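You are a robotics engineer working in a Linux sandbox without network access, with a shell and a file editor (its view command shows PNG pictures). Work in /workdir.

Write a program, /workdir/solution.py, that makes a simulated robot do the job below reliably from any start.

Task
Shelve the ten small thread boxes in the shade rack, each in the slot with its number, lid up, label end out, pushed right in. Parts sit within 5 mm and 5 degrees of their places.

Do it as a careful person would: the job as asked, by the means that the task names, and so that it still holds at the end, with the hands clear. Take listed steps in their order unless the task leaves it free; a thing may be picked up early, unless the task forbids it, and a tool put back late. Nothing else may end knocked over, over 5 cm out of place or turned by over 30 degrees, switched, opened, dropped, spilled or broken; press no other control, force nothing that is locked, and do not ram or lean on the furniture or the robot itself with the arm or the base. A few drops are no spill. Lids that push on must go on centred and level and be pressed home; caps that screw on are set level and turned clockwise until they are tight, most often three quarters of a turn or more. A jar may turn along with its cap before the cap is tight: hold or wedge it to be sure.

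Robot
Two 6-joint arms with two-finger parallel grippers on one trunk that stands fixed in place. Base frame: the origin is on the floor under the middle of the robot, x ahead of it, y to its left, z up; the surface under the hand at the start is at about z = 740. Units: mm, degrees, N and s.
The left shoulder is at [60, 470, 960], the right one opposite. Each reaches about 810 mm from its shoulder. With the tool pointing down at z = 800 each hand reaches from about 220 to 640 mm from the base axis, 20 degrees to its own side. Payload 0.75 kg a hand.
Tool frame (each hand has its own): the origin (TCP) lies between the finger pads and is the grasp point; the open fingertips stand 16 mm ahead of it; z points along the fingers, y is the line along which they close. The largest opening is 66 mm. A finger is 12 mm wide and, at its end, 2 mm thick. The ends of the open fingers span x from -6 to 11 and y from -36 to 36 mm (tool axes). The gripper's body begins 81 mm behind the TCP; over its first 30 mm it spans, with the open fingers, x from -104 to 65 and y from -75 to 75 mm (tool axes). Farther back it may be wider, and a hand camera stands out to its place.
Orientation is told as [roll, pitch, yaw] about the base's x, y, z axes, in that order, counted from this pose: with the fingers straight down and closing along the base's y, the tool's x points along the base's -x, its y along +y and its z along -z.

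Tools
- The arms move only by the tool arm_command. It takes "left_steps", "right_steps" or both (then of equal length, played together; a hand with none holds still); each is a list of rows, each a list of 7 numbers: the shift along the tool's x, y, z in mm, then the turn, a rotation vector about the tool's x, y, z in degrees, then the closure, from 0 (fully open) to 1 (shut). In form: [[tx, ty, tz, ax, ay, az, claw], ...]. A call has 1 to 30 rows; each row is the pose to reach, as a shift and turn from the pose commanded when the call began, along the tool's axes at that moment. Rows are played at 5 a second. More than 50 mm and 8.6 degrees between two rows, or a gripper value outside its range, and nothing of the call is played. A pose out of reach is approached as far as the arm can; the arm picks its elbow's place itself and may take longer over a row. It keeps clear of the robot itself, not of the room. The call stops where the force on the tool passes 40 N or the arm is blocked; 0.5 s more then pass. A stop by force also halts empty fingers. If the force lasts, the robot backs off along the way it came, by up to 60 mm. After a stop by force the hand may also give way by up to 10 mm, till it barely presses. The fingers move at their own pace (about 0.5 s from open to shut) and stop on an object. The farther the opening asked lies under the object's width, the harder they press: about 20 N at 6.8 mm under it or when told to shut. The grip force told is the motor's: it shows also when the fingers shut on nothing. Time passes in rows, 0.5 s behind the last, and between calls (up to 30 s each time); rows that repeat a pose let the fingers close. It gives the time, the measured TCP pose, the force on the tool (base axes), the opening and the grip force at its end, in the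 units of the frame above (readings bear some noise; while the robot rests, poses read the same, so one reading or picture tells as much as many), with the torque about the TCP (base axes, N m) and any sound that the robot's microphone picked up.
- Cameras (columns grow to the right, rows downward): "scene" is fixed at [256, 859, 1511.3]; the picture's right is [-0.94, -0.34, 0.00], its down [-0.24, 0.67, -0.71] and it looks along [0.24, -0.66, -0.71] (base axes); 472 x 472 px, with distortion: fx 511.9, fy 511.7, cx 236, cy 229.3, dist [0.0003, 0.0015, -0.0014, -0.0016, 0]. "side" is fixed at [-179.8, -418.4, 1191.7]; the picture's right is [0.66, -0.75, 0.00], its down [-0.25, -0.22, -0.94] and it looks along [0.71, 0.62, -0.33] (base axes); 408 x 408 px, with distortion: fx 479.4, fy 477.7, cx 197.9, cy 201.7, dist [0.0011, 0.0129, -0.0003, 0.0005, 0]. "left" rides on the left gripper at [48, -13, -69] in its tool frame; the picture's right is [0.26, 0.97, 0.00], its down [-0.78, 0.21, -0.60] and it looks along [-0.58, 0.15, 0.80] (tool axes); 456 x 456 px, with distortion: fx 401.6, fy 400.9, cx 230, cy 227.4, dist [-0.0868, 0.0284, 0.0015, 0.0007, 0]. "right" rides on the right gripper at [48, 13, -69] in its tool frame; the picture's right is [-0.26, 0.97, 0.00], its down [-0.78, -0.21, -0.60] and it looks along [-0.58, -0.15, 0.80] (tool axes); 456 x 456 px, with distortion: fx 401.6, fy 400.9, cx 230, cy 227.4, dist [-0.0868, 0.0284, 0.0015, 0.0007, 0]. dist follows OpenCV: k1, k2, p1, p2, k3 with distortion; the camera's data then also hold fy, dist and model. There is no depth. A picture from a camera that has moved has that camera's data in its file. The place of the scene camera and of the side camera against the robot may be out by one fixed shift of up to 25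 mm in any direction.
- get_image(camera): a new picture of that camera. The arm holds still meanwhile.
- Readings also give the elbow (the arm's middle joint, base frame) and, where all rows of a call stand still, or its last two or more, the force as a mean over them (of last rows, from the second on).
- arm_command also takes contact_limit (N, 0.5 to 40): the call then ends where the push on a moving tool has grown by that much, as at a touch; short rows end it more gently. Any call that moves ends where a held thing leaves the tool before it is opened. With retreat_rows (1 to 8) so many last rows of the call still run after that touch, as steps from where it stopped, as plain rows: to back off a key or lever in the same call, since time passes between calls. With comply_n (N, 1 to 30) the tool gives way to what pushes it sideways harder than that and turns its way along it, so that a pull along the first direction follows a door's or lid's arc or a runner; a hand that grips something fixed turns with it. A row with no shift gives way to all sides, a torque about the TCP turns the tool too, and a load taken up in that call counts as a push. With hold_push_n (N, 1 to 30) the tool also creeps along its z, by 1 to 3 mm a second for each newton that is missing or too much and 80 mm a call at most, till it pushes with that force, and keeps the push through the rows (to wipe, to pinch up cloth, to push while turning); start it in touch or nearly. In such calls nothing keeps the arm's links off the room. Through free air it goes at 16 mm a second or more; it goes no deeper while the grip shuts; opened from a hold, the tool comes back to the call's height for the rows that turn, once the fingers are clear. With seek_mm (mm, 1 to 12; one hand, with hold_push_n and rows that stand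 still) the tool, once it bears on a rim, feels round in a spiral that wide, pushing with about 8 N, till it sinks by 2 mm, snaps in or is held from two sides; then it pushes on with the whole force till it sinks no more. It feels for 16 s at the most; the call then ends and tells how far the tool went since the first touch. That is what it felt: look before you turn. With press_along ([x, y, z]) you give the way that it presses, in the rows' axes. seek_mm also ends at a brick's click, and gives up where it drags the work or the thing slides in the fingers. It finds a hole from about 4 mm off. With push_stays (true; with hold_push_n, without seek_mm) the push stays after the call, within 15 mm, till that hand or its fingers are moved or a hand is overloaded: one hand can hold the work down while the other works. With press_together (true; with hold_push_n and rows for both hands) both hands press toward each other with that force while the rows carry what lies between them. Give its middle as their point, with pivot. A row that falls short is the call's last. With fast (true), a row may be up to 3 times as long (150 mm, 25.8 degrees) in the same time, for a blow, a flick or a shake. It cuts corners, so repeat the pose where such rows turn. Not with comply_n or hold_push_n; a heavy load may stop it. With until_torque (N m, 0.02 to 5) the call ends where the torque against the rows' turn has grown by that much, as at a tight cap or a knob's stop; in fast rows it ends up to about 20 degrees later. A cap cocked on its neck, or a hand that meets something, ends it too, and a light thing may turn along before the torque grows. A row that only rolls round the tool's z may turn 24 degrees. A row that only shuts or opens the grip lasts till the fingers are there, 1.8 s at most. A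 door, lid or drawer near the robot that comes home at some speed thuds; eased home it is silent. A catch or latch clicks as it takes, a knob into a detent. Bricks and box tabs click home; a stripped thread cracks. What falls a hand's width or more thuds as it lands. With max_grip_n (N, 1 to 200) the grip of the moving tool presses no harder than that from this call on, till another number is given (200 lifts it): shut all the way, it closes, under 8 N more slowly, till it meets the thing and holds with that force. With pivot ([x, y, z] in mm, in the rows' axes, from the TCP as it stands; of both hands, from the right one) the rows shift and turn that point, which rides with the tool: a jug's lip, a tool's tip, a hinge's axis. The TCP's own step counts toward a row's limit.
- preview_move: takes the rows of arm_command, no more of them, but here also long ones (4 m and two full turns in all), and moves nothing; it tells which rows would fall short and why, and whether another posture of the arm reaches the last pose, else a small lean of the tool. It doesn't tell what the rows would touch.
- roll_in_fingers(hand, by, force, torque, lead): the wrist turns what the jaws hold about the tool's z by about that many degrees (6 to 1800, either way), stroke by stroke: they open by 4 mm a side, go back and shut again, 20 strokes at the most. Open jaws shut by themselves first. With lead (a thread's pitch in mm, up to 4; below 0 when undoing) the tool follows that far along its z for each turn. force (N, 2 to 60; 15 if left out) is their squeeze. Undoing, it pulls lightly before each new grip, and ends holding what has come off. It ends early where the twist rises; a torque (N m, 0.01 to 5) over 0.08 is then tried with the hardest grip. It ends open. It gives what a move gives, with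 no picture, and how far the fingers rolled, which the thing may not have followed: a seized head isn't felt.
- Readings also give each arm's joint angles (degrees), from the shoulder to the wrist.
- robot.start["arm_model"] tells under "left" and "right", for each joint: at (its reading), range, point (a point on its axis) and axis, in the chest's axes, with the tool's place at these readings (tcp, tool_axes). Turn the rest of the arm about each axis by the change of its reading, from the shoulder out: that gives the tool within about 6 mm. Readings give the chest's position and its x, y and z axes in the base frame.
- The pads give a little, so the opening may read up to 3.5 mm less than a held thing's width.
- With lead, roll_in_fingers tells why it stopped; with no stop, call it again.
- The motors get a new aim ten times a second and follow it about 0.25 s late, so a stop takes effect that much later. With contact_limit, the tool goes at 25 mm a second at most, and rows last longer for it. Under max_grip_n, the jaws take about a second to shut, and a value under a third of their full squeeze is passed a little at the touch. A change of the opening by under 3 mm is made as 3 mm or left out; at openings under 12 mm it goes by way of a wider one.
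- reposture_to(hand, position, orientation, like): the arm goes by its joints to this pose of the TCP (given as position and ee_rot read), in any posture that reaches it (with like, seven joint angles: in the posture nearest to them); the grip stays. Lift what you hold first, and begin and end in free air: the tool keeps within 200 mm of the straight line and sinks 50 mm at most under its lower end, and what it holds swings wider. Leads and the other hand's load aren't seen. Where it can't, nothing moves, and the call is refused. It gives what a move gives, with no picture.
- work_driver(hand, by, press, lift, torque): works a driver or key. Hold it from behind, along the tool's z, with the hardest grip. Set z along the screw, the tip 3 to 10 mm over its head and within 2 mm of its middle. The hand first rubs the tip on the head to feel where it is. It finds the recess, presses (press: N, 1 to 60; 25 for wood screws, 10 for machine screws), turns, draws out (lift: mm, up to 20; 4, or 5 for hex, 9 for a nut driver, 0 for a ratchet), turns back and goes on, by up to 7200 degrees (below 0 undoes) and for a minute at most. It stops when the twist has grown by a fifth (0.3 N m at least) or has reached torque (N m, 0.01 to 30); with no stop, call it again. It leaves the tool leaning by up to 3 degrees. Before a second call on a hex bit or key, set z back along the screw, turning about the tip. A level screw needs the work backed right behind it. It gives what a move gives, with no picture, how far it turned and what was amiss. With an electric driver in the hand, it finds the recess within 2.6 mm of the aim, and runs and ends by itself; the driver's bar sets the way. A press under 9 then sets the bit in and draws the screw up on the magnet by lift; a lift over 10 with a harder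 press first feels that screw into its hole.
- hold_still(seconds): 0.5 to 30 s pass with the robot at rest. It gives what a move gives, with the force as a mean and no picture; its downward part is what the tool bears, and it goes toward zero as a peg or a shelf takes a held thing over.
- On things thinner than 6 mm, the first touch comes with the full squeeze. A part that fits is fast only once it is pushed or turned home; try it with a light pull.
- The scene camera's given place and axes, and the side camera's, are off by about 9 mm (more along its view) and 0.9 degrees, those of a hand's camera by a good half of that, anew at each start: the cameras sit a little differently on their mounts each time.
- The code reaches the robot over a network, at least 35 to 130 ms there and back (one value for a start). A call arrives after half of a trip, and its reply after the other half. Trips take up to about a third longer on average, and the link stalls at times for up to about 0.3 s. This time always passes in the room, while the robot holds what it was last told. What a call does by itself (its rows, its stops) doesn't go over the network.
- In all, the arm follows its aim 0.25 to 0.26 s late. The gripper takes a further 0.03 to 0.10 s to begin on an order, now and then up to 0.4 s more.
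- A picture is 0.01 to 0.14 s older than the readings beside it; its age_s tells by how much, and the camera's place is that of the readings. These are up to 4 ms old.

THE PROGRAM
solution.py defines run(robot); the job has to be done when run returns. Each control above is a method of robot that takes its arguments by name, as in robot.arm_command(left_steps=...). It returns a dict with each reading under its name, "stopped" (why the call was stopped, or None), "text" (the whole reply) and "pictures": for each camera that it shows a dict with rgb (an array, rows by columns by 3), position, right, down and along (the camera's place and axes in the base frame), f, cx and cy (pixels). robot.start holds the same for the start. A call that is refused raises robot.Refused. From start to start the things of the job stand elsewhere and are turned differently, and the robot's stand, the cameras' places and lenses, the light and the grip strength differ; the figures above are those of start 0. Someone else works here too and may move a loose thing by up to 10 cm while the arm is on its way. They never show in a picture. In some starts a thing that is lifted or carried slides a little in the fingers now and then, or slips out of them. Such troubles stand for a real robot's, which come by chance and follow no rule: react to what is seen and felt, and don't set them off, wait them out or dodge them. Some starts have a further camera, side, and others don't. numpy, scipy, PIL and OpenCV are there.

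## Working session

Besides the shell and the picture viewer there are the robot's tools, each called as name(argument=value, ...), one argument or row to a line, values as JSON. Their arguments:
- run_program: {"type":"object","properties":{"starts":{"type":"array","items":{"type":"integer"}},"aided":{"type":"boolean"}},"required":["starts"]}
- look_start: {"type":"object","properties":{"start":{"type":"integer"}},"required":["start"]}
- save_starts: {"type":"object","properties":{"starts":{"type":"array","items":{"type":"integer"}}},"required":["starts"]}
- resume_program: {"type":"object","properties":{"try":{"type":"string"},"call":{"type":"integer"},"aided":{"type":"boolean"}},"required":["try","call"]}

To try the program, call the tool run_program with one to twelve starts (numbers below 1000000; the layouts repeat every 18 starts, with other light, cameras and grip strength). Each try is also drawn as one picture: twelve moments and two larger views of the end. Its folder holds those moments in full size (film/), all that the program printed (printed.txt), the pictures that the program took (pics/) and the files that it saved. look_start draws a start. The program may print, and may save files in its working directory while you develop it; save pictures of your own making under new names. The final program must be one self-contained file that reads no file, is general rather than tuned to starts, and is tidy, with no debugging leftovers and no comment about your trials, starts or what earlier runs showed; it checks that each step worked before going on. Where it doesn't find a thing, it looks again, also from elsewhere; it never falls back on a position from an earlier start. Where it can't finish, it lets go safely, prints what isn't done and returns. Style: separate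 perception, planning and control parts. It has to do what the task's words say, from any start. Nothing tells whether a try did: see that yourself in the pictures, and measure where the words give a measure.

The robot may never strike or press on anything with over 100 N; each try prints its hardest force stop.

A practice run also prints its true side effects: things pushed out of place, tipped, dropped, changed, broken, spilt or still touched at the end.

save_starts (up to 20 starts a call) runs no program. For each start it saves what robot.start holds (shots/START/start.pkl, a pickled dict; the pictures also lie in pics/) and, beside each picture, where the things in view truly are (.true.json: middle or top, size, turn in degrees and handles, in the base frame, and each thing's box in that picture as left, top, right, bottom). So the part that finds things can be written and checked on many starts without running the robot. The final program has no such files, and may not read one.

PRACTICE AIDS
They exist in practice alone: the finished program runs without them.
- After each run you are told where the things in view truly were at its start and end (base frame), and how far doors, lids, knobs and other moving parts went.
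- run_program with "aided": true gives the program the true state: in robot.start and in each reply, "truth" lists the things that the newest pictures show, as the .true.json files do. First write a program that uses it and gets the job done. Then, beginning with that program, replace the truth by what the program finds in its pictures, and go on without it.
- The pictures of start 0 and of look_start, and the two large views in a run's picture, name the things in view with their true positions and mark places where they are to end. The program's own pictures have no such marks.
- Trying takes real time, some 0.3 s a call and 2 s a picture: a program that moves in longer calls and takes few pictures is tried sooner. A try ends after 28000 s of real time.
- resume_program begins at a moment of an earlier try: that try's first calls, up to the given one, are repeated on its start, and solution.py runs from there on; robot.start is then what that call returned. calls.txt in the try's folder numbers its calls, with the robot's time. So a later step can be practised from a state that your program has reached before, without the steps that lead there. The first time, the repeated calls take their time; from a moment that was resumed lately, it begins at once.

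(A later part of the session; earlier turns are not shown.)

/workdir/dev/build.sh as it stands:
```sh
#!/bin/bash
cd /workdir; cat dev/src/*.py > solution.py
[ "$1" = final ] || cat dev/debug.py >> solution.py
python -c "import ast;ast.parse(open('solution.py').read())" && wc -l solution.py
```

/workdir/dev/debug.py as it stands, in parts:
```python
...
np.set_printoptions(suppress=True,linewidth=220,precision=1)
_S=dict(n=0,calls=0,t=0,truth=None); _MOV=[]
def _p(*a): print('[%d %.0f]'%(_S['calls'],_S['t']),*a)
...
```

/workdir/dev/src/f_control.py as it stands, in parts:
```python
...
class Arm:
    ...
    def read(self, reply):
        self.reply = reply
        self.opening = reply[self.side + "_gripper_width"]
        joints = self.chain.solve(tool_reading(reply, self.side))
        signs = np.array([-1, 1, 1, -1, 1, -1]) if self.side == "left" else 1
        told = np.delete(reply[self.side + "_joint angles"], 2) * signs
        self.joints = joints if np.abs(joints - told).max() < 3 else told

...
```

```bash
cd /workdir; cat dev/src/e_planning.py
```

```text
# ======================================================================================
# Planning: poses and paths from the world state; nothing here moves the robot
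# ======================================================================================

NARROW_OPENING, RELEASE_OPENING, PUSH_OPENING = 58.0, 61.0, 28.0
CARRY_LIFT = 64.0
FINGERTIP = np.array([-0.7, 0.0, 16.0])


def tool_pose(place, tilt=0.0, roll=0.0, yaw=0.0):
    """The tool pointing down, then leaning so that it points ahead."""
    return frame(place, Z * yaw) @ frame(rotation=X * roll) @ frame(rotation=-Y * tilt) @ DOWN


def raised(poses, height):
    return frame(Z * height) @ poses


def grasp_pose(along, up, tilt, roll, yaw):
    return frame(rotation=Z * yaw) @ tool_pose((along, 0, up), tilt, roll)


def hover_pose(along, up, tilt, roll, yaw):
    """Above a grasp, and as far back as the camera needs to see the lid."""
    back, _, height = apply(frame(rotation=Y * tilt), (48, 0, 69))
    ahead = back - 25 - (height + 55) * math.tan(min(tilt + 22, 57) * RAD)
    return frame(Z * up, Z * yaw) @ frame(rotation=X * roll) @ tool_pose((ahead, 0, 76 - up), tilt)


# Grasps across the box, in its axes. The box rights itself between the fingers of a rolled tool.
GRASP_TABLE = np.vstack([grid((-42, -34, -26, -14, 0, 14, 28, 40), (8, 16), range(-36, 43, 6), (0,), (0, 180)),
                         grid((-34, -14, 14, 34), (12,), range(-36, 37, 12), (-18, -12, -6, 6, 12, 18), (0, 180))])
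GRASPS = np.array([grasp_pose(*row) for row in GRASP_TABLE])
HOLDS = np.array([grasp_pose(*row * (1, 1, 1, 0, 1)) for row in GRASP_TABLE])
HOVERS = np.array([hover_pose(*row) for row in GRASP_TABLE])
HOLD_HOVERS = np.array([hover_pose(*row * (1, 1, 1, 0, 1)) for row in GRASP_TABLE])
STAGES = np.array([frame((x, y, BOX_HALF[2]), Z * yaw)
                   for x, y, yaw in grid((-245, -215, -185, -155), range(-330, 331, 30), range(-180, 180, 20))])


def hand_points(opening):
    return np.vstack([finger_points(opening), HAND_POINTS])


def clearance(poses, points, blocks):
    """The least distance between the points, at each pose, and the blocks."""
    cloud = apply(poses, points)
    middle = cloud.mean(1)
    radius = np.linalg.norm(points - points.mean(0), axis=1).max()
    least = np.full(len(poses), 60.0)
    for block in blocks:
        near = block.distance(middle) < radius + 60
        if near.any():
            least[near] = np.minimum(least[near], block.distance(cloud[near]).min(1))
    return least


def shortfall(value, wanted):
    return np.maximum(wanted - value, 0)


@dataclass
class Job:
    """One box to be picked up; without a stage it goes straight into its slot."""
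    cost: float
    slot: tuple
    side: str
    grasp: int
    opening: float
    stage: np.ndarray = None


class Planner:
    def __init__(self, world):
        self.world, self.estimate = world, world.estimate
        self.setbacks = {slot: np.zeros(len(GRASPS)) for slot in SLOTS}

    def fixed(self):
        return keep_outs(self.world.rack) + rack_bulk(self.world.rack)

    def nearest_side(self, point):
        return min(SIDES, key=lambda side: np.linalg.norm(self.estimate.chains[side].shoulder - point))

    @property
    def shelver(self):
        return self.nearest_side(self.world.rack[:3, 3])

    def park_pose(self, side):
        return tool_pose(self.estimate.chains[side].shoulder + (240, 0, 110))

    # ---- Looking

    def viewpoint(self, side, now, target, distance, tilt=-12.0, yaw=None, through=(2, 0, 22)):
        """A free pose from which the camera sees the target between the fingers, or None."""
        eye = self.estimate.mounts[side][:3, 3]
        aim = eye + distance * (through - eye) / np.linalg.norm(through - eye)
        table = grid(tilt + np.arange(-16, 33, 8), heading(self.world.rack) + np.arange(-165, 181, 15))
        poses = np.array([tool_pose(target, lean, yaw=turn) @ frame(-aim) for lean, turn in table])
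        margin = self.estimate.margin(side, poses)
        wanted = heading(now @ DOWN) if yaw is None else heading(self.world.rack) + yaw
        cost = np.abs(table[:, 0] - tilt) + 0.3 * np.abs(wrap(table[:, 1] - wanted)) + shortfall(margin, 8)
        room = clearance(poses, hand_points(FULL_OPENING), self.fixed() + self.world.blocks())
        cost[(margin < 0) | (room < 30)] = np.inf
        return poses[cost.argmin()] if np.isfinite(cost.min()) else None

    # ---- Grasping

    def reach_costs(self, side, boxes, grasps, hovers):
        """What the arm's reach adds to each of these grasps on each of these boxes."""
        tools = boxes[:, None] @ grasps
        poses = np.stack([tools, raised(tools, CARRY_LIFT), boxes[:, None] @ hovers])
        joints = self.estimate.joints(side, poses)
        margin = self.estimate.chains[side].margin(joints).min(0)
        steady = np.ptp(joints, axis=0).max(-1) < 60
        return np.where((margin > 0) & steady, shortfall(margin, 8), np.inf)

    def grasp_costs(self, side, slot, box, grasps, hovers):
        """Cost and best opening of each grasp, by reach and by the room round the box."""
        costs = np.tile(self.reach_costs(side, box[None], grasps, hovers), (2, 1))
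        usable = np.isfinite(costs[0])
        tools, others, fixed = box @ grasps[usable], self.world.blocks(slot), self.fixed()
        body = np.minimum(clearance(tools, HAND_POINTS, fixed + others + [Block(box, BOX_HALF)]),
                          clearance(box @ hovers[usable], hand_points(FULL_OPENING), fixed + others))
        for cost, opening in zip(costs, (FULL_OPENING, NARROW_OPENING)):
            fingers = finger_points(opening)
            tips = clearance(tools, fingers[:TIP_COUNT], others)
            firm = np.min([body - 4, tips + 1.5, clearance(tools, fingers, fixed)], axis=0)
            fits = clearance(tools, fingers, [Block(box, BOX_HALF)]) > 2
            flanks = clearance(tools, fingers, others)
            penalty = 2 * shortfall(firm, 7) + 1.5 * shortfall(flanks, 5) + 4 * shortfall(flanks, 0)
            cost[usable] += np.where(fits & (firm > 2.5), penalty + (FULL_OPENING - opening) / 2, np.inf)
        return costs.min(0), np.where(costs[0] <= costs[1], FULL_OPENING, NARROW_OPENING)

    # ---- Shelving

    def lane(self, slot, nose, lift=0.0):
        """The box level and in line with its slot, by the depth of its nose and its height over the shelf."""
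        return self.world.rack @ slot_pose(slot) @ frame((nose - BOX_HALF[0] - SEATED_X, 0, lift))

    def entry(self, slot):
        return self.lane(slot, SHELF_FRONT[slot[0]] - 16, (30, 18)[slot[0]])

    def release_depth(self, slot, grasp):
        """How deep the nose can go with this grasp, or None if the box would not rest on the shelf there."""
        points = apply(grasp, hand_points(RELEASE_OPENING))
        low = points[points[:, 2] + slot_pose(slot)[2, 3] < 158]
        middle = min(SHELF_FRONT[1] - 6 - low[:, 0].max(), -25)
        return middle + BOX_HALF[0] if middle > SHELF_FRONT[slot[0]] + 9 else None

    def back_off(self, grasp):
        """How far the hand must draw back to be behind the box's label end."""
        return apply(grasp, FINGERTIP)[0] + BOX_HALF[0] + 16

    def shelving_cost(self, slot, grasp, blocks):
        nose = self.release_depth(slot, grasp)
        if nose is None:
            return np.inf
        boxes = np.array([self.entry(slot), self.lane(slot, SHELF_FRONT[slot[0]], 2), self.lane(slot, nose)])
        tools = np.array([*boxes, self.lane(slot, nose - self.back_off(grasp))]) @ grasp
        joints = self.estimate.joints(self.shelver, tools)
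        margin = self.estimate.chains[self.shelver].margin(joints).min()
        if margin < 0 or np.ptp(joints, axis=0).max() > 60:
            return np.inf
        room = min(clearance(tools, hand_points(RELEASE_OPENING), blocks + keep_outs(self.world.rack)).min(),
                   clearance(boxes, BOX_POINTS, blocks).min())
        return np.inf if room < 5 else shortfall(margin, 8) + shortfall(room, 15)

    def loose_blocks(self, without):
        return [Block(self.world.pose(slot), BOX_HALF) for slot in self.world.lying()
                if slot != without and not self.world.seated(slot)]

    def shelving_costs(self, slot, blocks):
        along, up, tilt, roll, yaw = GRASP_TABLE.T
        costs = 0.4 * np.abs(along - (-26, -34)[slot[0]]) + 0.8 * (up - 8) + 0.25 * np.abs(tilt - 14)
        costs[(roll != 0) | (yaw != 0) | (tilt < 0) | (along > -20)] = np.inf
        for index in np.flatnonzero(np.isfinite(costs)):
            costs[index] += self.shelving_cost(slot, GRASPS[index], blocks)
        return costs

    def push_pose(self, slot, depth, lean):
        """The fingertips at this depth in line with the slot."""
        return self.world.rack @ tool_pose((depth, *slot_pose(slot)[1:3, 3]), *lean) @ frame(-FINGERTIP)

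    def push_lean(self, slot, start):
        """Tilt and roll with which the fingertips can push the box home from this depth, or None."""
        home, options = SEATED_X - BOX_HALF[0], []
        for lean in grid(range(28, 53, 4), range(-30, 31, 10)):
            tools = np.array([self.push_pose(slot, depth, lean) for depth in np.linspace(start, home + 2, 4)])
            joints = self.estimate.joints(self.shelver, tools)
            margin = self.estimate.chains[self.shelver].margin(joints).min()
            if margin > 0 and np.ptp(joints, axis=0).max() < 60:
                points = hand_points(PUSH_OPENING)
                room = min(clearance(tools, points[points[:, 2] < -10], self.fixed()).min() + 3,
                           clearance(tools, points, self.loose_blocks(slot)).min())
                if room > 4:
                    cost = 0.3 * abs(lean[0] - 36) + 0.2 * abs(lean[1]) + shortfall(margin, 10) + shortfall(room, 8)
                    options.append((cost, tuple(lean)))
        return min(options)[1] if options else None

    # ---- Choosing the next job

    def direct_job(self, slot, box, shelving):
        chosen = np.flatnonzero(np.isfinite(shelving))
        if not len(chosen):
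            return Job(np.inf, slot, self.shelver, 0, 0)
        costs, openings = self.grasp_costs(self.shelver, slot, box, GRASPS[chosen], HOVERS[chosen])
        costs += shelving[chosen] + self.setbacks[slot][chosen]
        return Job(costs.min(), slot, self.shelver, chosen[costs.argmin()], openings[costs.argmin()])

    def stage_costs(self, slot, shelving, origin):
        """Places on the board where the box may be set down, and how well they serve for shelving it."""
        stages = self.world.rack @ STAGES
        corners = apply(STAGES, BOX_POINTS)
        room = clearance(stages, BOX_POINTS, self.world.blocks(slot) + rack_bulk(self.world.rack))
        costs = 0.4 * shortfall(room, 55) + 0.02 * np.linalg.norm(stages[:, :3, 3] - origin[:3, 3], axis=1)
        costs += 0.02 * np.abs(wrap(np.degrees(np.arctan2(stages[:, 1, 0], stages[:, 0, 0])) - heading(origin)))
        costs += 0.3 * shortfall(corners[..., 0].min(1), -265)
        costs[(room < 22) | (corners[..., 0].min(1) < -290) | (np.abs(corners[..., 1]).max(1) > 375)] = np.inf
        chosen = np.flatnonzero(np.isfinite(shelving))
        onward = self.reach_costs(self.shelver, stages, GRASPS[chosen], HOVERS[chosen]) + shelving[chosen]
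        onward = onward.min(1, initial=np.inf)
        return stages, costs, onward

    def best_stage(self, side, slot, origin, grasps, hovers, grasp_costs):
        """Cost, grasp and place for setting a box down so that it is nearer to being shelved."""
        shelving = self.shelving_costs(slot, [])
        stages, costs, onward = self.stage_costs(slot, shelving, origin)
        if not np.isfinite(self.shelving_costs(slot, self.loose_blocks(slot))).any():
            costs += 60 * (np.abs(STAGES[:, 1, 3]) < 230)
        away = np.linalg.norm(stages[:, :3, 3] - self.estimate.chains[self.shelver].shoulder, axis=1)
        onward = np.minimum(onward, 60 + away / 10)
        rough = costs + onward + (self.reach_costs(side, stages, grasps, hovers) + grasp_costs).min(1)
        best = np.inf, 0, None
        for index in np.argsort(rough)[:10]:
            if rough[index] < best[0]:
                placing = self.grasp_costs(side, slot, stages[index], grasps, hovers)[0] + grasp_costs
                cost = costs[index] + placing.min()
                cost += min(self.direct_job(slot, stages[index], shelving).cost, 60 + away[index] / 10)
                if cost < best[0]:
                    best = cost, placing.argmin(), stages[index]
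        return best

    def relay_job(self, slot, side):
        box = self.world.pose(slot)
        along, up, tilt, roll, _ = GRASP_TABLE.T
        costs, openings = self.grasp_costs(side, slot, box, GRASPS, HOVERS)
        costs += 0.2 * np.abs(along + 8) + 0.8 * (up - 8) + 0.25 * np.abs(tilt - 6) + 1.2 * np.abs(roll)
        costs += self.setbacks[slot]
        chosen = np.array([index for index in np.argsort(costs)[:70] if np.isfinite(costs[index])])
        if not len(chosen):
            return Job(np.inf, slot, side, 0, 0)
        cost, index, stage = self.best_stage(side, slot, box, HOLDS[chosen], HOLD_HOVERS[chosen], costs[chosen])
        return Job(cost + 15, slot, side, chosen[index], openings[chosen[index]], stage)

    def next_job(self, slots):
        """The cheapest job; boxes in front of the rack go first, as they are in the others' way."""
        def rank(job):
            return job.cost + 0.02 * abs(apply(inverse(self.world.rack), self.world.pose(job.slot)[:3, 3])[1])

        jobs = [self.direct_job(slot, self.world.pose(slot), self.shelving_costs(slot, self.loose_blocks(slot)))
                for slot in slots]
        if min(job.cost for job in jobs) > 25:
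            jobs += [self.relay_job(slot, side) for slot in slots for side in SIDES]
        best = min(jobs, key=rank)
        return best if np.isfinite(best.cost) else None

    def note_setback(self, job):
        """Makes grasps like one that failed dearer, so that another is tried."""
        unlike = np.abs(GRASP_TABLE - GRASP_TABLE[job.grasp]) / (12, 12, 10, 10, 1)
        self.setbacks[job.slot] += 8 * np.exp(-np.square(unlike).sum(1))

    # ---- Paths

    def line(self, side, poses):
        """Joint readings along straight lines through the poses."""
        path = [blend(a, b, share) for a, b in zip(poses, poses[1:]) for share in np.linspace(0, 1, 9)]
        return self.estimate.joints(side, np.array(path))

    def route(self, side, start, goal, load=None):
        """Joint readings along a free path that is as low as it can be and keeps a held box level, or None."""
        points = hand_points(FULL_OPENING)
        blocks = self.world.blocks() + (self.fixed() if self.world.rack is not None else [])
        if load is not None:
            points = np.vstack([points, apply(load, BOX_POINTS)])
        ends = clearance(np.array([start, goal]), points, blocks)
        chain = self.estimate.chains[side]
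        least_margin = min(0, self.estimate.margin(side, np.array([start, goal])).min()) - 3
        for wanted, rise in itertools.product((18, 8), (0, 30, 60, 100, 150, 210)):
            for poses in self.sweeps(side, start, goal, rise):
                joints = self.estimate.joints(side, poses)
                if chain.margin(joints).min() < least_margin or np.abs(np.diff(joints, axis=0)).max() > 25:
                    continue
                away = np.linalg.norm(poses[:, None, :3, 3] - poses[[0, -1], :3, 3], axis=2)
                if (clearance(poses, points, blocks) > np.minimum(wanted, (ends - 2 + 0.1 * away).min(1))).all():
                    return joints
        return None

    def sweeps(self, side, start, goal, rise):
        """Ways up, across and down: straight, bowed toward the robot, and by the joints."""
        top = min(start[2, 3], goal[2, 3]) + rise
        first, last = (raised(pose, shortfall(pose[2, 3], top)) for pose in (start, goal))
        up = [blend(start, first, share) for share in np.linspace(0, 1, 4, endpoint=False)]
        down = [blend(last, goal, share) for share in np.linspace(0.25, 1, 4)]
        shares = np.linspace(0, 1, 31)
        spin = wrap(heading(last[:, 1:]) - heading(first[:, 1:]))
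        for turn, bow, lever in itertools.product((spin, spin - math.copysign(360, spin)), (None, 0, 90), (0, -200)):
            a, c = apply(first, Z * lever), apply(last, Z * lever)
            b = (a + c) / 2 if bow is None else np.r_[min(a[0], c[0]) - bow, max(a, c, key=lambda end: end[0])[1:]]
            b[2] = max(a[2], c[2])
            unturned = frame(rotation=-Z * turn) @ last
            across = [frame(rotation=Z * turn * share) @ blend(first, unturned, share) for share in shares]
            for pose, share in zip(across, shares):
                pose[:3, 3] = (1 - share) ** 2 * a + 2 * share * (1 - share) * b + share ** 2 * c - pose[:3, 2] * lever
            yield np.array(up + across + down)
        a, c = self.estimate.joints(side, np.array([first, last]))
        if np.isfinite([a, c]).all():
            yield np.array(up + [self.estimate.tool(side, a + (c - a) * share) for share in shares] + down)
```

```bash
cd /workdir; cat dev/src/f_control.py dev/src/g_task.py
```

```text
# ======================================================================================
# Control: moving one arm against its friction and working its fingers
# ======================================================================================

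BRISK, CARRYING, GENTLE = 34.0, 22.0, 10.0
GRIP_FORCE = 16.0


class Interrupted(Exception):
    """A step did not go as planned."""


class Arm:
    """Poses given to an arm are true poses; paces are in mm a row."""

    def __init__(self, robot, side, world):
        self.robot, self.side, self.world = robot, side, world
        self.chain = world.estimate.chains[side]
        self.claw = 0.0
        self.trim = np.zeros((2, 6))
        self.read(robot.start)
        self.resync()

    @property
    def pose(self):
        return self.world.estimate.tool(self.side, self.joints)

    @property
    def load(self):
        load = self.world.load
        return load if load and load.side == self.side else None

    def read(self, reply):
        self.reply = reply
        self.opening = reply[self.side + "_gripper_width"]
        joints = self.chain.solve(tool_reading(reply, self.side))
        signs = np.array([-1, 1, 1, -1, 1, -1]) if self.side == "left" else 1
        told = np.delete(reply[self.side + "_joint angles"], 2) * signs
        self.joints = joints if np.abs(joints - told).max() < 3 else told

    def drag(self, joints, sense):
        """How far the aim must lead each joint, for its weight and its friction, when it turns this way."""
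        reach = np.linalg.norm((self.chain.forward(joints)[:3, 3] - self.chain.shoulder)[:2])
        weight = np.array([0, -0.0027 * reach, -0.35, 0, 0, 0])
        friction = np.array([0.17, 0.55 + 0.0012 * reach, 0.37, 0.2, 0.25, 0.2])
        return weight + sense * friction + np.abs(sense) * np.where(sense > 0, self.trim[1], self.trim[0])

    def resync(self):
        """Sets the arm's aim anew, to a pose that leaves it where it is; rows count from that aim."""
        self.sense = np.zeros(6)
        self.aim = self.joints + self.drag(self.joints, self.sense)
        pose = self.chain.forward(self.aim)
        orientation = Rotation.from_matrix((pose @ DOWN)[:3, :3]).as_euler("xyz", degrees=True)
        try:
            self.read(self.robot.reposture_to(hand=self.side, position=pose[:3, 3].tolist(),
                                              orientation=orientation.tolist(),
                                              like=list(self.reply[self.side + "_joint angles"])))
        except self.robot.Refused:
            pass

    def play(self, aims, **options):
        for first in range(0, len(aims), 30):
            batch, origin = aims[first:first + 30], inverse(self.chain.forward(self.aim))
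            rows = [[*twist(origin @ self.chain.forward(aim)).tolist(), self.claw] for aim in batch]
            self.read(self.robot.arm_command(**{self.side + "_steps": rows}, **options))
            self.aim = batch[-1]
            trouble = self.reply["stopped"] or ("out of reach" if "out of reach" in self.reply["text"] else None)
            if trouble:
                self.resync()
            if self.load and self.claw == 1 and self.opening < 2 * BOX_HALF[1] - 6:
                self.world.lose(self.pose)
                trouble = "the box slipped out"
            if trouble:
                raise Interrupted(trouble)

    def time_path(self, path, pace):
        """Rows along a path of joint angles that start and end softly."""
        path = np.vstack([self.joints, path])
        places = np.array([self.chain.forward(joints)[:3, 3] for joints in path])
        steps = np.maximum(np.linalg.norm(np.diff(places, axis=0), axis=1), 5 * np.abs(np.diff(path, axis=0)).max(1))
        length = np.r_[0, np.cumsum(steps + 1e-6)]
        share = np.linspace(0, 1, int(1.3 * length[-1] / pace) + 3)[1:]
        stations = length[-1] * (0.3 * share + 0.35 * (1 - np.cos(math.pi * share)))
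        return np.array([np.interp(stations, length, column) for column in path.T]).T

    def follow(self, path, pace, touching=False):
        """Moves along a path of joint readings, with each aim led by the joint's drag."""
        if not np.isfinite(path).all():
            raise Interrupted("out of reach")
        start, anchor, lead, aims = self.joints, self.joints, self.aim - self.joints, [self.aim]
        surplus = np.clip(lead - self.drag(start, self.sense), -0.4, 0.4)
        sense, moved, steady = self.sense, np.zeros(6, bool), self.sense != 0
        for joints in self.time_path(path, pace):
            turning = np.abs(joints - anchor) > 0.06
            sense, anchor = np.where(turning, np.sign(joints - anchor), sense), np.where(turning, joints, anchor)
            moved, steady = moved | turning, steady & (sense == self.sense)
            carried = steady * np.exp(-np.abs(anchor - start) / 1.5)
            lead = np.where(moved, self.drag(anchor, sense) + carried * surplus, lead)
            aims += self.between(aims[-1], anchor + lead)
        if not moved.any():
            return
        self.sense = sense
        self.play(aims[1:] + aims[-1:])
        if not touching:
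            index = np.flatnonzero((np.abs(self.joints - start) > 0.3) & moved & (carried < 0.5))
            self.trim[(sense[index] > 0).astype(int), index] -= 0.25 * np.clip(self.joints - anchor, -0.5, 0.5)[index]

    def between(self, first, last):
        """Aims from one to the next, no farther apart than rows may be."""
        step = twist(inverse(self.chain.forward(first)) @ self.chain.forward(last))
        count = int(max(np.linalg.norm(step[:3]) / 45, np.linalg.norm(step[3:]) / 7.5)) + 1
        return list(np.linspace(first, last, count + 1)[1:])

    def miss(self, goal):
        """How far the fingertips, or the ends of a held box, are from where this pose would put them."""
        probes = apply(self.load.pose, np.outer((-1, 1), X * BOX_HALF)) if self.load else [FINGERTIP]
        return np.abs(apply(goal, probes) - apply(self.pose, probes)).max()

    def settle(self, goal, tolerance):
        for _ in range(3):
            if self.miss(goal) > 9:
                break
            if self.miss(goal) > tolerance:
                self.follow(self.world.estimate.joints(self.side, goal)[None], GENTLE)
        if self.miss(goal) > tolerance + 3:
            raise Interrupted("the hand is held up")

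    def set_opening(self, opening):
        claw = float(1 - opening / FULL_OPENING)
        if claw != self.claw:
            self.claw = claw
            self.play([self.aim] * 3, max_grip_n=GRIP_FORCE)

    def look(self):
        picture = self.robot.get_image(camera=self.side)["pictures"][self.side]
        if self.side not in self.world.told_mounts:
            self.world.learn_mount(self.side, self.reply, picture)
        self.joints = self.world.observe(self.side, picture, self.opening)


# ======================================================================================
# The task
# ======================================================================================

MOST_STEPS = 90
SURVEY_SPOTS = [(-200, 110), (-200, 320), (-40, 280), (-200, -100), (-200, -310), (-40, -280)]


class Shelving:
    def __init__(self, robot):
        self.robot = robot
        self.world = World(robot.start)
        self.planner = Planner(self.world)
        self.arms = {side: Arm(robot, side, self.world) for side in SIDES}
        self.searches = dict.fromkeys(SLOTS, 0)

    # ---- Moving

    def line(self, arm, poses, pace, tolerance=None, touching=False):
        arm.follow(self.planner.line(arm.side, [arm.pose, *poses]), pace, touching)
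        if tolerance:
            arm.settle(poses[-1], tolerance)

    def travel(self, arm, goal):
        path = self.planner.route(arm.side, arm.pose, goal, arm.load and arm.load.pose)
        if path is None:
            raise Interrupted("no free path")
        arm.follow(path, CARRYING if arm.load else BRISK)

    def park(self, arm):
        if gap(arm.pose, self.planner.park_pose(arm.side)) > 30:
            self.travel(arm, self.planner.park_pose(arm.side))

    def use(self, side):
        """This arm, with the other out of its way."""
        for other in SIDES:
            if other != side:
                self.park(self.arms[other])
        return self.arms[side]

    # ---- Looking

    def look_at(self, target, distance, side=None, **manner):
        side = side or self.planner.nearest_side(target)
        pose = self.planner.viewpoint(side, self.arms[side].pose, target, distance, **manner)
        if pose is not None:
            arm = self.use(side)
            self.travel(arm, pose)
            arm.set_opening(FULL_OPENING)
            arm.look()

    def find_rack(self):
        """Looks from where the hands are, then from other places, till the rack and its swatches are known."""
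        world = self.world
        for arm in self.arms.values():
            arm.read(self.robot.hold_still(seconds=0.5))
            arm.look()
        scouting = itertools.cycle(grid((280, 360), (200, -200, 50, 400, -400)))
        for attempt in range(14):
            if world.rack_sure and all(world.swatches.values()):
                return True
            if world.rack is None or attempt % 3 == 2 and not world.rack_sure:
                x, y = next(scouting)
                arm = self.use("left" if y > 0 else "right")
                self.travel(arm, tool_pose((x, y, 1100)))
                arm.look()
            else:
                self.look_at(apply(world.rack, (-50, 0, 70)), 400 - 20 * (attempt % 3), self.planner.shelver,
                             tilt=-4.0, yaw=(-10, 5, -25)[attempt % 3], through=(-16, 0, 16))
        return False

    def survey(self):
        """Close views of the rack, which show the arm's errors, and then views of the whole board."""
        rack, side = self.world.rack, self.planner.shelver
        for y, tilt, yaw, distance in ((-90, 0, -25, 200), (-60, 24, 0, 170), (0, -10, 30, 220), (90, 8, 0, 170)):
            self.look_at(apply(rack, (-50, y, 75)), distance, side, tilt=tilt, yaw=yaw, through=(-10, 0, 16))
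        for spot in SURVEY_SPOTS:
            self.look_at(apply(rack, (*spot, 42)), 330, yaw=0)

    def search(self, slot):
        """One more look for a missing box: first round its last place, then all over the board."""
        spots = [apply(self.world.rack, (*spot, 42)) for spot in SURVEY_SPOTS]
        if slot in self.world.estimate.poses:
            last = np.r_[self.world.pose(slot)[:2, 3], BOARD_Z + 42]
            around = [last + shift for shift in (-60 * X, 90 * Y, -90 * Y, 60 * X)]
            spots = [last] + around + sorted(spots, key=lambda spot: np.linalg.norm(spot - last))
        spots += list(apply(self.world.rack, grid((-130, -270), (-400, -210, 0, 210, 400), (42,))))
        count = self.searches[slot]
        self.searches[slot] = count + 1 if count + 1 < len(spots) else None
        self.look_at(spots[count], 340, yaw=(0, 30, -30)[count % 3])
        if slot not in self.world.missing:
            self.searches[slot] = 0

    # ---- Handling a box

    def pick(self, arm, job):
        world, slot, planned = self.world, job.slot, self.world.pose(job.slot)
        grasp, hover = GRASPS[job.grasp], HOVERS[job.grasp]
        self.travel(arm, planned @ hover)
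        arm.set_opening(FULL_OPENING)
        arm.look()
        box = world.pose(slot)
        if slot not in world.in_sight:
            world.missing.add(slot)
        if world.missing - self.given_up() or np.abs(twist(inverse(planned) @ box)).max() > 12:
            raise Interrupted("the boxes are not where they were")
        cost, opening = self.planner.grasp_costs(arm.side, slot, box, grasp[None], hover[None])
        if cost[0] > job.cost + 15:
            raise Interrupted("no room for the fingers")
        arm.set_opening(opening[0])
        above = box @ frame(np.cross(grasp[:3, 1], X) * np.sign(-grasp[1, 1]) * 38) @ grasp
        try:
            self.line(arm, [above], CARRYING, 1.5)
            self.line(arm, [box @ grasp], GENTLE, 2.5, touching=True)
            arm.set_opening(0)
            if not -5 < arm.opening - 2 * BOX_HALF[1] < 3:
                raise Interrupted("the fingers did not close on the box")
        except Interrupted:
            arm.set_opening(opening[0])
            self.line(arm, [above, box @ hover], CARRYING)
            arm.look()
            raise
        world.load = Load(arm.side, slot, inverse(HOLDS[job.grasp]))
        self.line(arm, [raised(arm.pose, CARRY_LIFT)], GENTLE * 1.5)
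        self.check_load(arm)

    def check_load(self, arm):
        arm.look()
        if not arm.load.measured:
            raise Interrupted("the held box is not seen")

    def set_down(self, arm, stage, hover):
        """Stands the held box on the board and looks at it from above."""
        load = arm.load
        self.travel(arm, raised(stage, CARRY_LIFT) @ inverse(load.pose))
        arm.look()
        self.line(arm, [raised(stage, 10) @ inverse(load.pose)], GENTLE * 1.5, 2.0)
        self.line(arm, [raised(stage, -1.5) @ inverse(load.pose)], GENTLE / 2, touching=True)
        arm.set_opening(FULL_OPENING)
        self.world.release(arm.pose)
        self.line(arm, [raised(arm.pose, 40), stage @ hover], CARRYING)
        arm.look()

    def put_load_aside(self):
        load = self.world.load
        arm, grasp = self.arms[load.side], inverse(load.pose)
        hover = raised(grasp, 68)
        stage = self.planner.best_stage(arm.side, load.slot, arm.pose @ load.pose, grasp[None], hover[None], 0)[2]
        if stage is None:
            raise Interrupted("no place to put the box")
        self.set_down(arm, stage, hover)

    def steer(self, arm, box, tolerance):
        """Brings the held box to a pose, looks, and corrects; gives how far the box shifted in the fingers."""
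        before = arm.load.pose
        self.line(arm, [box @ inverse(before)], GENTLE, tolerance)
        self.check_load(arm)
        shift = np.abs(apply(arm.load.pose, BOX_POINTS) - apply(before, BOX_POINTS)).max()
        if shift < 3:
            arm.settle(box @ inverse(arm.load.pose), tolerance)
        return shift

    def insert(self, arm, slot):
        """Carries the held box into its slot, stage by stage, till it can rest on the shelf."""
        planner, load = self.planner, arm.load
        self.travel(arm, planner.entry(slot) @ inverse(load.pose))
        for _ in range(4):
            self.check_load(arm)
            grasp = inverse(load.pose)
            if np.isinf(planner.shelving_cost(slot, grasp, planner.loose_blocks(slot))):
                raise Interrupted("the box cannot be shelved as it is held")
            stations = ([(-61, 3.2), (-41, 2.8), (-22, 2.5)], [(-43, 4.0), (-22, 3.5)])[slot[0]]
            try:
                if all(self.steer(arm, planner.lane(slot, *station), 1.3) < 3 for station in stations):
                    return self.let_in(arm, slot, planner.release_depth(slot, grasp))
            except Interrupted:
                if not arm.load:
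                    raise
            self.draw_out(arm, slot)
        raise Interrupted("the box does not go in")

    def draw_out(self, arm, slot):
        entry = self.planner.entry(slot)
        depth = (inverse(entry) @ arm.pose @ arm.load.pose)[0, 3]
        back = frame(-self.world.rack[:3, 0] * max(depth, 0)) @ arm.pose
        self.line(arm, [back, entry @ inverse(arm.load.pose)], GENTLE, touching=True)

    def let_in(self, arm, slot, nose):
        grasp = inverse(arm.load.pose)
        self.line(arm, [self.planner.lane(slot, nose, 1.5) @ grasp], GENTLE, 2.5, touching=True)
        self.line(arm, [self.planner.lane(slot, nose, -0.5) @ grasp], GENTLE, touching=True)
        arm.set_opening(RELEASE_OPENING)
        self.world.release(arm.pose)
        self.line(arm, [self.planner.lane(slot, nose - self.planner.back_off(grasp), 3) @ grasp], GENTLE * 1.5)
        arm.look()

    def push(self, slot):
        """Pushes a box that rests in its lane home with both fingertips, draws back and looks."""
        planner, arm = self.planner, self.use(self.planner.shelver)
        home = SEATED_X - BOX_HALF[0]
        start = home + self.world.offset(slot)[0] - 14
        lean = planner.push_lean(slot, start)
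        if lean is None:
            raise Interrupted("no way to push the box")
        ready = planner.push_pose(slot, start, lean)
        if gap(arm.pose, ready) > 25:
            self.travel(arm, raised(planner.push_pose(slot, start - 30, lean), 20))
        arm.set_opening(PUSH_OPENING)
        self.line(arm, [ready], GENTLE * 1.5, 2.0)
        try:
            self.line(arm, [planner.push_pose(slot, home + 1.0, lean)], GENTLE, touching=True)
        finally:
            back = planner.push_pose(slot, min(start, home - 50), lean)
            self.line(arm, [back, raised(back, 22)], CARRYING)
        arm.set_opening(FULL_OPENING)
        arm.look()

    def do(self, job):
        arm = self.use(job.side)
        try:
            self.pick(arm, job)
            if job.stage is None:
                self.insert(arm, job.slot)
            else:
                self.set_down(arm, job.stage, HOLD_HOVERS[job.grasp])
        except Interrupted:
            self.planner.note_setback(job)
            raise

    # ---- The whole job

    def given_up(self):
        return {slot for slot in self.world.missing if self.searches[slot] is None}

    def left_to_do(self):
        return [slot for slot in SLOTS if slot in self.world.missing or not self.world.seated(slot)]

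    def step(self):
        """Does the next thing; gives False when there is nothing more that can be done."""
        world = self.world
        sought = sorted(world.missing - self.given_up())
        loose = [slot for slot in world.lying() if not world.seated(slot)]
        lined_up = [slot for slot in loose if world.in_lane(slot)]
        if world.load:
            self.put_load_aside()
        elif sought:
            self.search(sought[0])
        elif lined_up:
            self.push(lined_up[0])
        elif loose:
            job = self.planner.next_job(loose)
            if job is None:
                return False
            self.do(job)
        else:
            for y in (-70, 70):
                self.look_at(apply(world.rack, (-49, y, 85)), 240, self.planner.shelver, tilt=24.0, yaw=0)
            return not all(world.seated(slot) for slot in world.lying())
        return True

    def work(self):
        if not self.find_rack():
            print("The rack was not found.")
            return
        self.survey()
        for _ in range(MOST_STEPS):
            try:
                if not self.step():
                    return
            except Interrupted as trouble:
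                print(f"Trying again: {trouble}.")

    def finish(self):
        for arm in self.arms.values():
            self.park(arm)
        for tier, column in self.left_to_do():
            print(f"Not done: {('lower', 'upper')[tier]} shelf, slot {column + 1} from the left.")


def run(robot):
    shelving = Shelving(robot)
    shelving.work()
    shelving.finish()
```

run_program(
  starts=[0],
  aided=true,
)

```text
start 0: the program ran to its end; ended at 3 s after 4 calls; force stops 0; side effects: none; picture: runs/006_start0/film.png
truly, at the start (base frame, mm): small thread box middle [346.0, -81.0, 767.0], turned -97.0 degrees; small thread box middle [395.0, 539.0, 767.0], turned -89.0 degrees; small thread box middle [550.0, -15.0, 767.0], turned -91.0 degrees; small thread box middle [371.0, 300.0, 767.0], turned -155.0 degrees; small thread box middle [370.0, 69.0, 767.0], turned 14.0 degrees; small thread box middle [550.0, 395.0, 767.0], turned 89.0 degrees; small thread box middle [569.0, -120.0, 767.0], turned -131.0 degrees; small thread box middle [390.0, 457.0, 767.0], turned -90.0 degrees; small thread box middle [395.0, -159.0, 767.0], turned 91.0 degrees; small thread box middle [519.0, 514.0, 767.0], turned -160.0 degrees; shade rack middle [584.0, 190.0, 821.0], turned -90.0 degrees; shade rack board middle [585.0, 190.0, 743.0], turned -90.0 degrees
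truly, at the end (base frame, mm): small thread box middle [346.0, -81.0, 767.0], turned -97.0 degrees; small thread box middle [395.0, 539.0, 767.0], turned -89.0 degrees; small thread box middle [550.0, -15.0, 767.0], turned -91.0 degrees; small thread box middle [371.0, 300.0, 767.0], turned -155.0 degrees; small thread box middle [370.0, 69.0, 767.0], turned 14.0 degrees; small thread box middle [550.0, 395.0, 767.0], turned 89.0 degrees; small thread box middle [569.0, -120.0, 767.0], turned -131.0 degrees; small thread box middle [390.0, 457.0, 767.0], turned -90.0 degrees; small thread box middle [395.0, -159.0, 767.0], turned 91.0 degrees; small thread box middle [519.0, 514.0, 767.0], turned -160.0 degrees; shade rack middle [584.0, 190.0, 821.0], turned -90.0 degrees; shade rack board middle [585.0, 190.0, 743.0], turned -90.0 degrees
Traceback (most recent call last):
  File "solution.py", line 1758, in run
    try: _run(_Rob(robot))
         ~~~~^^^^^^^^^^^^^
  File "solution.py", line 1691, in run
    shelving.work()
    ~~~~~~~~~~~~~^^
  File "solution.py", line 1671, in work
    if not self.find_rack():
           ~~~~~~~~~~~~~~^^
  File "solution.py", line 1466, in find_rack
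    arm.look()
    ~~~~~~~~^^
  File "solution.py", line 1407, in look
    self.joints = self.world.observe(self.side, picture, self.opening)
                  ~~~~~~~~~~~~~~~~~~^^^^^^^^^^^^^^^^^^^^^^^^^^^^^^^^^^
  File "solution.py", line 1720, in _observe
    snap=pickle.dumps(self); t=time.process_time(); miss=set(self.missing); old={k:v.copy() for k,v in self.estimate.poses.items()}
_pickle.PicklingError: Can't pickle <class '<run_path>.World'>: import of module '<run_path>' failed
Traceback (most recent call last):
  File "solution.py", line 1758, in run
    try: _run(_Rob(robot))
         ~~~~^^^^^^^^^^^^^
  File "solution.py", line 1691, in run
    shelving.work()
    ~~~~~~~~~~~~~^^
  File "solution.py", line 1671, in work
    if not self.find_rack():
           ~~~~~~~~~~~~~~^^
  File "solution.py", line 1466, in find_rack
    arm.look()
    ~~~~~~~~^^
  File "solution.py", line 1407, in look
    self.joints = self.world.observe(self.side, picture, self.opening)
                  ~~~~~~~~~~~~~~~~~~^^^^^^^^^^^^^^^^^^^^^^^^^^^^^^^^^^
  File "solution.py", line 1720, in _observe
    snap=pickle.dumps(self); t=time.process_time(); miss=set(self.missing); old={k:v.copy() for k,v in self.estimate.poses.items()}
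_pickle.PicklingError: Can't pickle <class '<run_path>.World'>: import of module '<run_path>' failed
```

```bash
cd /workdir; cat dev/lib.py; python - <<'E'
s=open('dev/debug.py').read()
s=s.replace("_S=dict(n=0","import sys,types\n_m=sys.modules['sol']=types.ModuleType('sol')\nfor _k,_v in list(globals().items()):\n    if isinstance(_v,type) and _v.__module__==__name__: _v.__module__='sol'; setattr(_m,_k,_v)\n_S=dict(n=0",1)
open('dev/debug.py','w').write(s)
E
dev/build.sh
```

```text
import glob,os,pickle,json,sys
_d=os.path.dirname(os.path.abspath(__file__))
for _f in sorted(glob.glob(_d+'/src/*.py')): exec(compile(open(_f).read(),_f,'exec'))
np.set_printoptions(suppress=True,linewidth=200,precision=2)
R0=np.diag([-1.,1,-1])
def toolpose(r,side):
    M=frame(r[side+'_position']); M[:3,:3]=Rotation.from_euler('xyz',r[side+'_ee_rot'],degrees=True).as_matrix()@R0; return M
def canvas(v,s=1.5,g=.65):
    return cv2.resize((255*(v.rgb[...,::-1]/255)**g).astype(np.uint8),None,fx=s,fy=s,interpolation=cv2.INTER_CUBIC)
def draw(im,v,fit,E):
    s=im.shape[0]/v.rgb.shape[0]; uv=v.pixels(apply(fit.pose,E[:,:3]))
    for p,e,f in zip(uv,fit.expected,fit.found):
        if e: cv2.circle(im,tuple(np.round(((p+.5)*s-.5)*8).astype(int).tolist()),10,(0,255,0) if f else (0,0,255),-1,cv2.LINE_AA,3)
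    return im
def mont(ims,nc,out):
    ims=list(ims)
    while len(ims)%nc: ims.append(ims[0]*0)
    cv2.imwrite(out,np.vstack([np.hstack(ims[i:i+nc]) for i in range(0,len(ims),nc)]))
def nominal_mount(side):
    s=1 if side=='left' else -1
    d=pickle.load(open('/workdir/shots/0/start.pkl','rb')); M=inverse(toolpose(d,side))@View(d['pictures'][side]).told; M[:3,3]=[48,-13*s,-69]; return M
1764 solution.py
```

run_program(
  starts=[0],
  aided=true,
)

```text
start 0: the program ran to its end; ended at 985 s after 514 calls; force stops 0; side effects: none; picture: runs/007_start0/film.png
truly, at the start (base frame, mm): small thread box middle [346.0, -81.0, 767.0], turned -97.0 degrees; small thread box middle [395.0, 539.0, 767.0], turned -89.0 degrees; small thread box middle [550.0, -15.0, 767.0], turned -91.0 degrees; small thread box middle [371.0, 300.0, 767.0], turned -155.0 degrees; small thread box middle [370.0, 69.0, 767.0], turned 14.0 degrees; small thread box middle [550.0, 395.0, 767.0], turned 89.0 degrees; small thread box middle [569.0, -120.0, 767.0], turned -131.0 degrees; small thread box middle [390.0, 457.0, 767.0], turned -90.0 degrees; small thread box middle [395.0, -159.0, 767.0], turned 91.0 degrees; small thread box middle [519.0, 514.0, 767.0], turned -160.0 degrees; shade rack middle [584.0, 190.0, 821.0], turned -90.0 degrees; shade rack board middle [585.0, 190.0, 743.0], turned -90.0 degrees
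truly, at the end (base frame, mm): small thread box middle [595.0, 302.0, 867.0], turned -90.0 degrees; small thread box middle [595.0, 246.0, 867.0], turned -90.0 degrees; small thread box middle [595.0, 190.0, 867.0], turned -90.0 degrees; small thread box middle [595.0, 135.0, 867.0], turned -90.0 degrees; small thread box middle [595.0, 77.0, 867.0], turned -90.0 degrees; small thread box middle [550.0, 395.0, 767.0], turned 89.0 degrees; small thread box middle [569.0, -120.0, 767.0], turned -131.0 degrees; small thread box middle [595.0, 191.0, 801.0], turned -90.0 degrees; small thread box middle [595.0, 135.0, 801.0], turned -90.0 degrees; small thread box middle [595.0, 78.0, 801.0], turned -90.0 degrees; orange banded cone middle [365.0, 627.0, 787.0], turned 70.0 degrees; purple banded cone middle [443.0, 627.0, 787.0], turned -150.0 degrees; knurled nut middle [555.0, -550.0, 825.0], turned -90.0 degrees; cracked drive wheel middle [555.0, -550.0, 809.0], turned 0.0 degrees; pink banded cone middle [365.0, 705.0, 787.0], turned 0.0 degrees; new drive wheel middle [535.0, -430.0, 768.0], turned 0.0 degrees
] SEARCH (0, 3)
[502 953] TEXT ["left joints allow a turn about the tool's z of: [170.0, -170.0]"]
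[502 953]   mv l 34.0 [ 299.  469. 1071.] err [-0.5 -1.2  1.6] w 65.9
[503 958] TEXT ["right joints allow a turn about the tool's z of: [120.0, -220.0]"]
[503 958]   mv r 34.0 [ 419.  -67. 1010.] err [-0.6  0.4  1.5] w 65.9
[504 958] look 147 r rack:1.00/30 01:0.84/180 dtool [-0.  -0.2 -0. ]   
[504 958] SEARCH (0, 3)
[505 962] TEXT ["right joints allow a turn about the tool's z of: [170.0, -170.0]"]
[505 962]   mv r 34.0 [ 300. -470. 1069.] err [-0.3  0.1 -0.9] w 65.9
[506 966] TEXT ["left joints allow a turn about the tool's z of: [230.0, -110.0]"]
[506 966]   mv l 34.0 [ 348.  252. 1031.] err [-2.   1.6 -1.7] w 65.9
[507 966] look 148 l rack:0.82/154 00:0.89/140 10:0.80/167 11:0.94/54 dtool [-0.2  0.3  0.2]   
[507 966] SEARCH (0, 3)
[508 970] TEXT ["left joints allow a turn about the tool's z of: [170.0, -170.0]"]
[508 970]   mv l 34.0 [ 298.  469. 1069.] err [-1.6 -0.7 -0.6] w 65.9
[509 974] TEXT ["right joints allow a turn about the tool's z of: [90.0, -250.0]"]
[509 974]   mv r 34.0 [ 344.  -73. 1034.] err [ 0.4 -0.3  1.3] w 65.9
[510 974] look 149 r 01:0.87/180 dtool [ 0.1  0.  -0.1]   
[510 974] SEARCH (0, 3)
[511 979] TEXT ["right joints allow a turn about the tool's z of: [170.0, -170.0]"]
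[511 979]   mv r 34.0 [ 300. -471. 1071.] err [ 0.5 -1.3  0.7] w 65.9
[512 982] TEXT ["left joints allow a turn about the tool's z of: [180.0, -170.0]"]
[512 982]   mv l 34.0 [ 489.  442. 1032.] err [ 0.4  0.3 -0.9] w 65.9
[513 982] look 150 l rack:0.84/56 00:0.93/98 dtool [ 0.3 -0.3 -0.1]   
[513 982] FINISH (array([579.5, 190.7, 746. ,  -0. ,  -0. ,   0. ]), [-44.8, -25.6, -56.4, 0.4, 0.4, 0.4, 0.3, 0.7], {'left': array([-0.3,  0.1,  0.2,  0.9,  1.1,  1.2,  0. , -0.1, -0.1,  0.7,  1. ,  0.9, -0.8, -0.6, -0.4,  0. ,  0. ,  0. , -0. , -0. , -0.1,  0. , -0. , -0. ]), 'right': array([-0.7, -0.2,  0.2,  1.8,  1.4,  3.3, -0. , -0.1, -0.1,  1.4, -1.5,  0.7, -0.4,  0.8, -0.4, -0.1,  0.2,  0.1, -0.1,  0. ,  0. ,  0. ,  0. , -0. ])}, {'left': np.float64(0.8674698795180723), 'right': np.float64(0.975)})
[514 985] TEXT ["left joints allow a turn about the tool's z of: [170.0, -170.0]"]
[514 985]   mv l 34.0 [ 300.  471. 1070.] err [0.2 0.9 0.5] w 65.9
Not done: lower shelf, slot 1 from the left.
Not done: lower shelf, slot 2 from the left.
Not done: lower shelf, slot 3 from the left.
Not done: lower shelf, slot 4 from the left.
Not done: lower shelf, slot 5 from the left.
```

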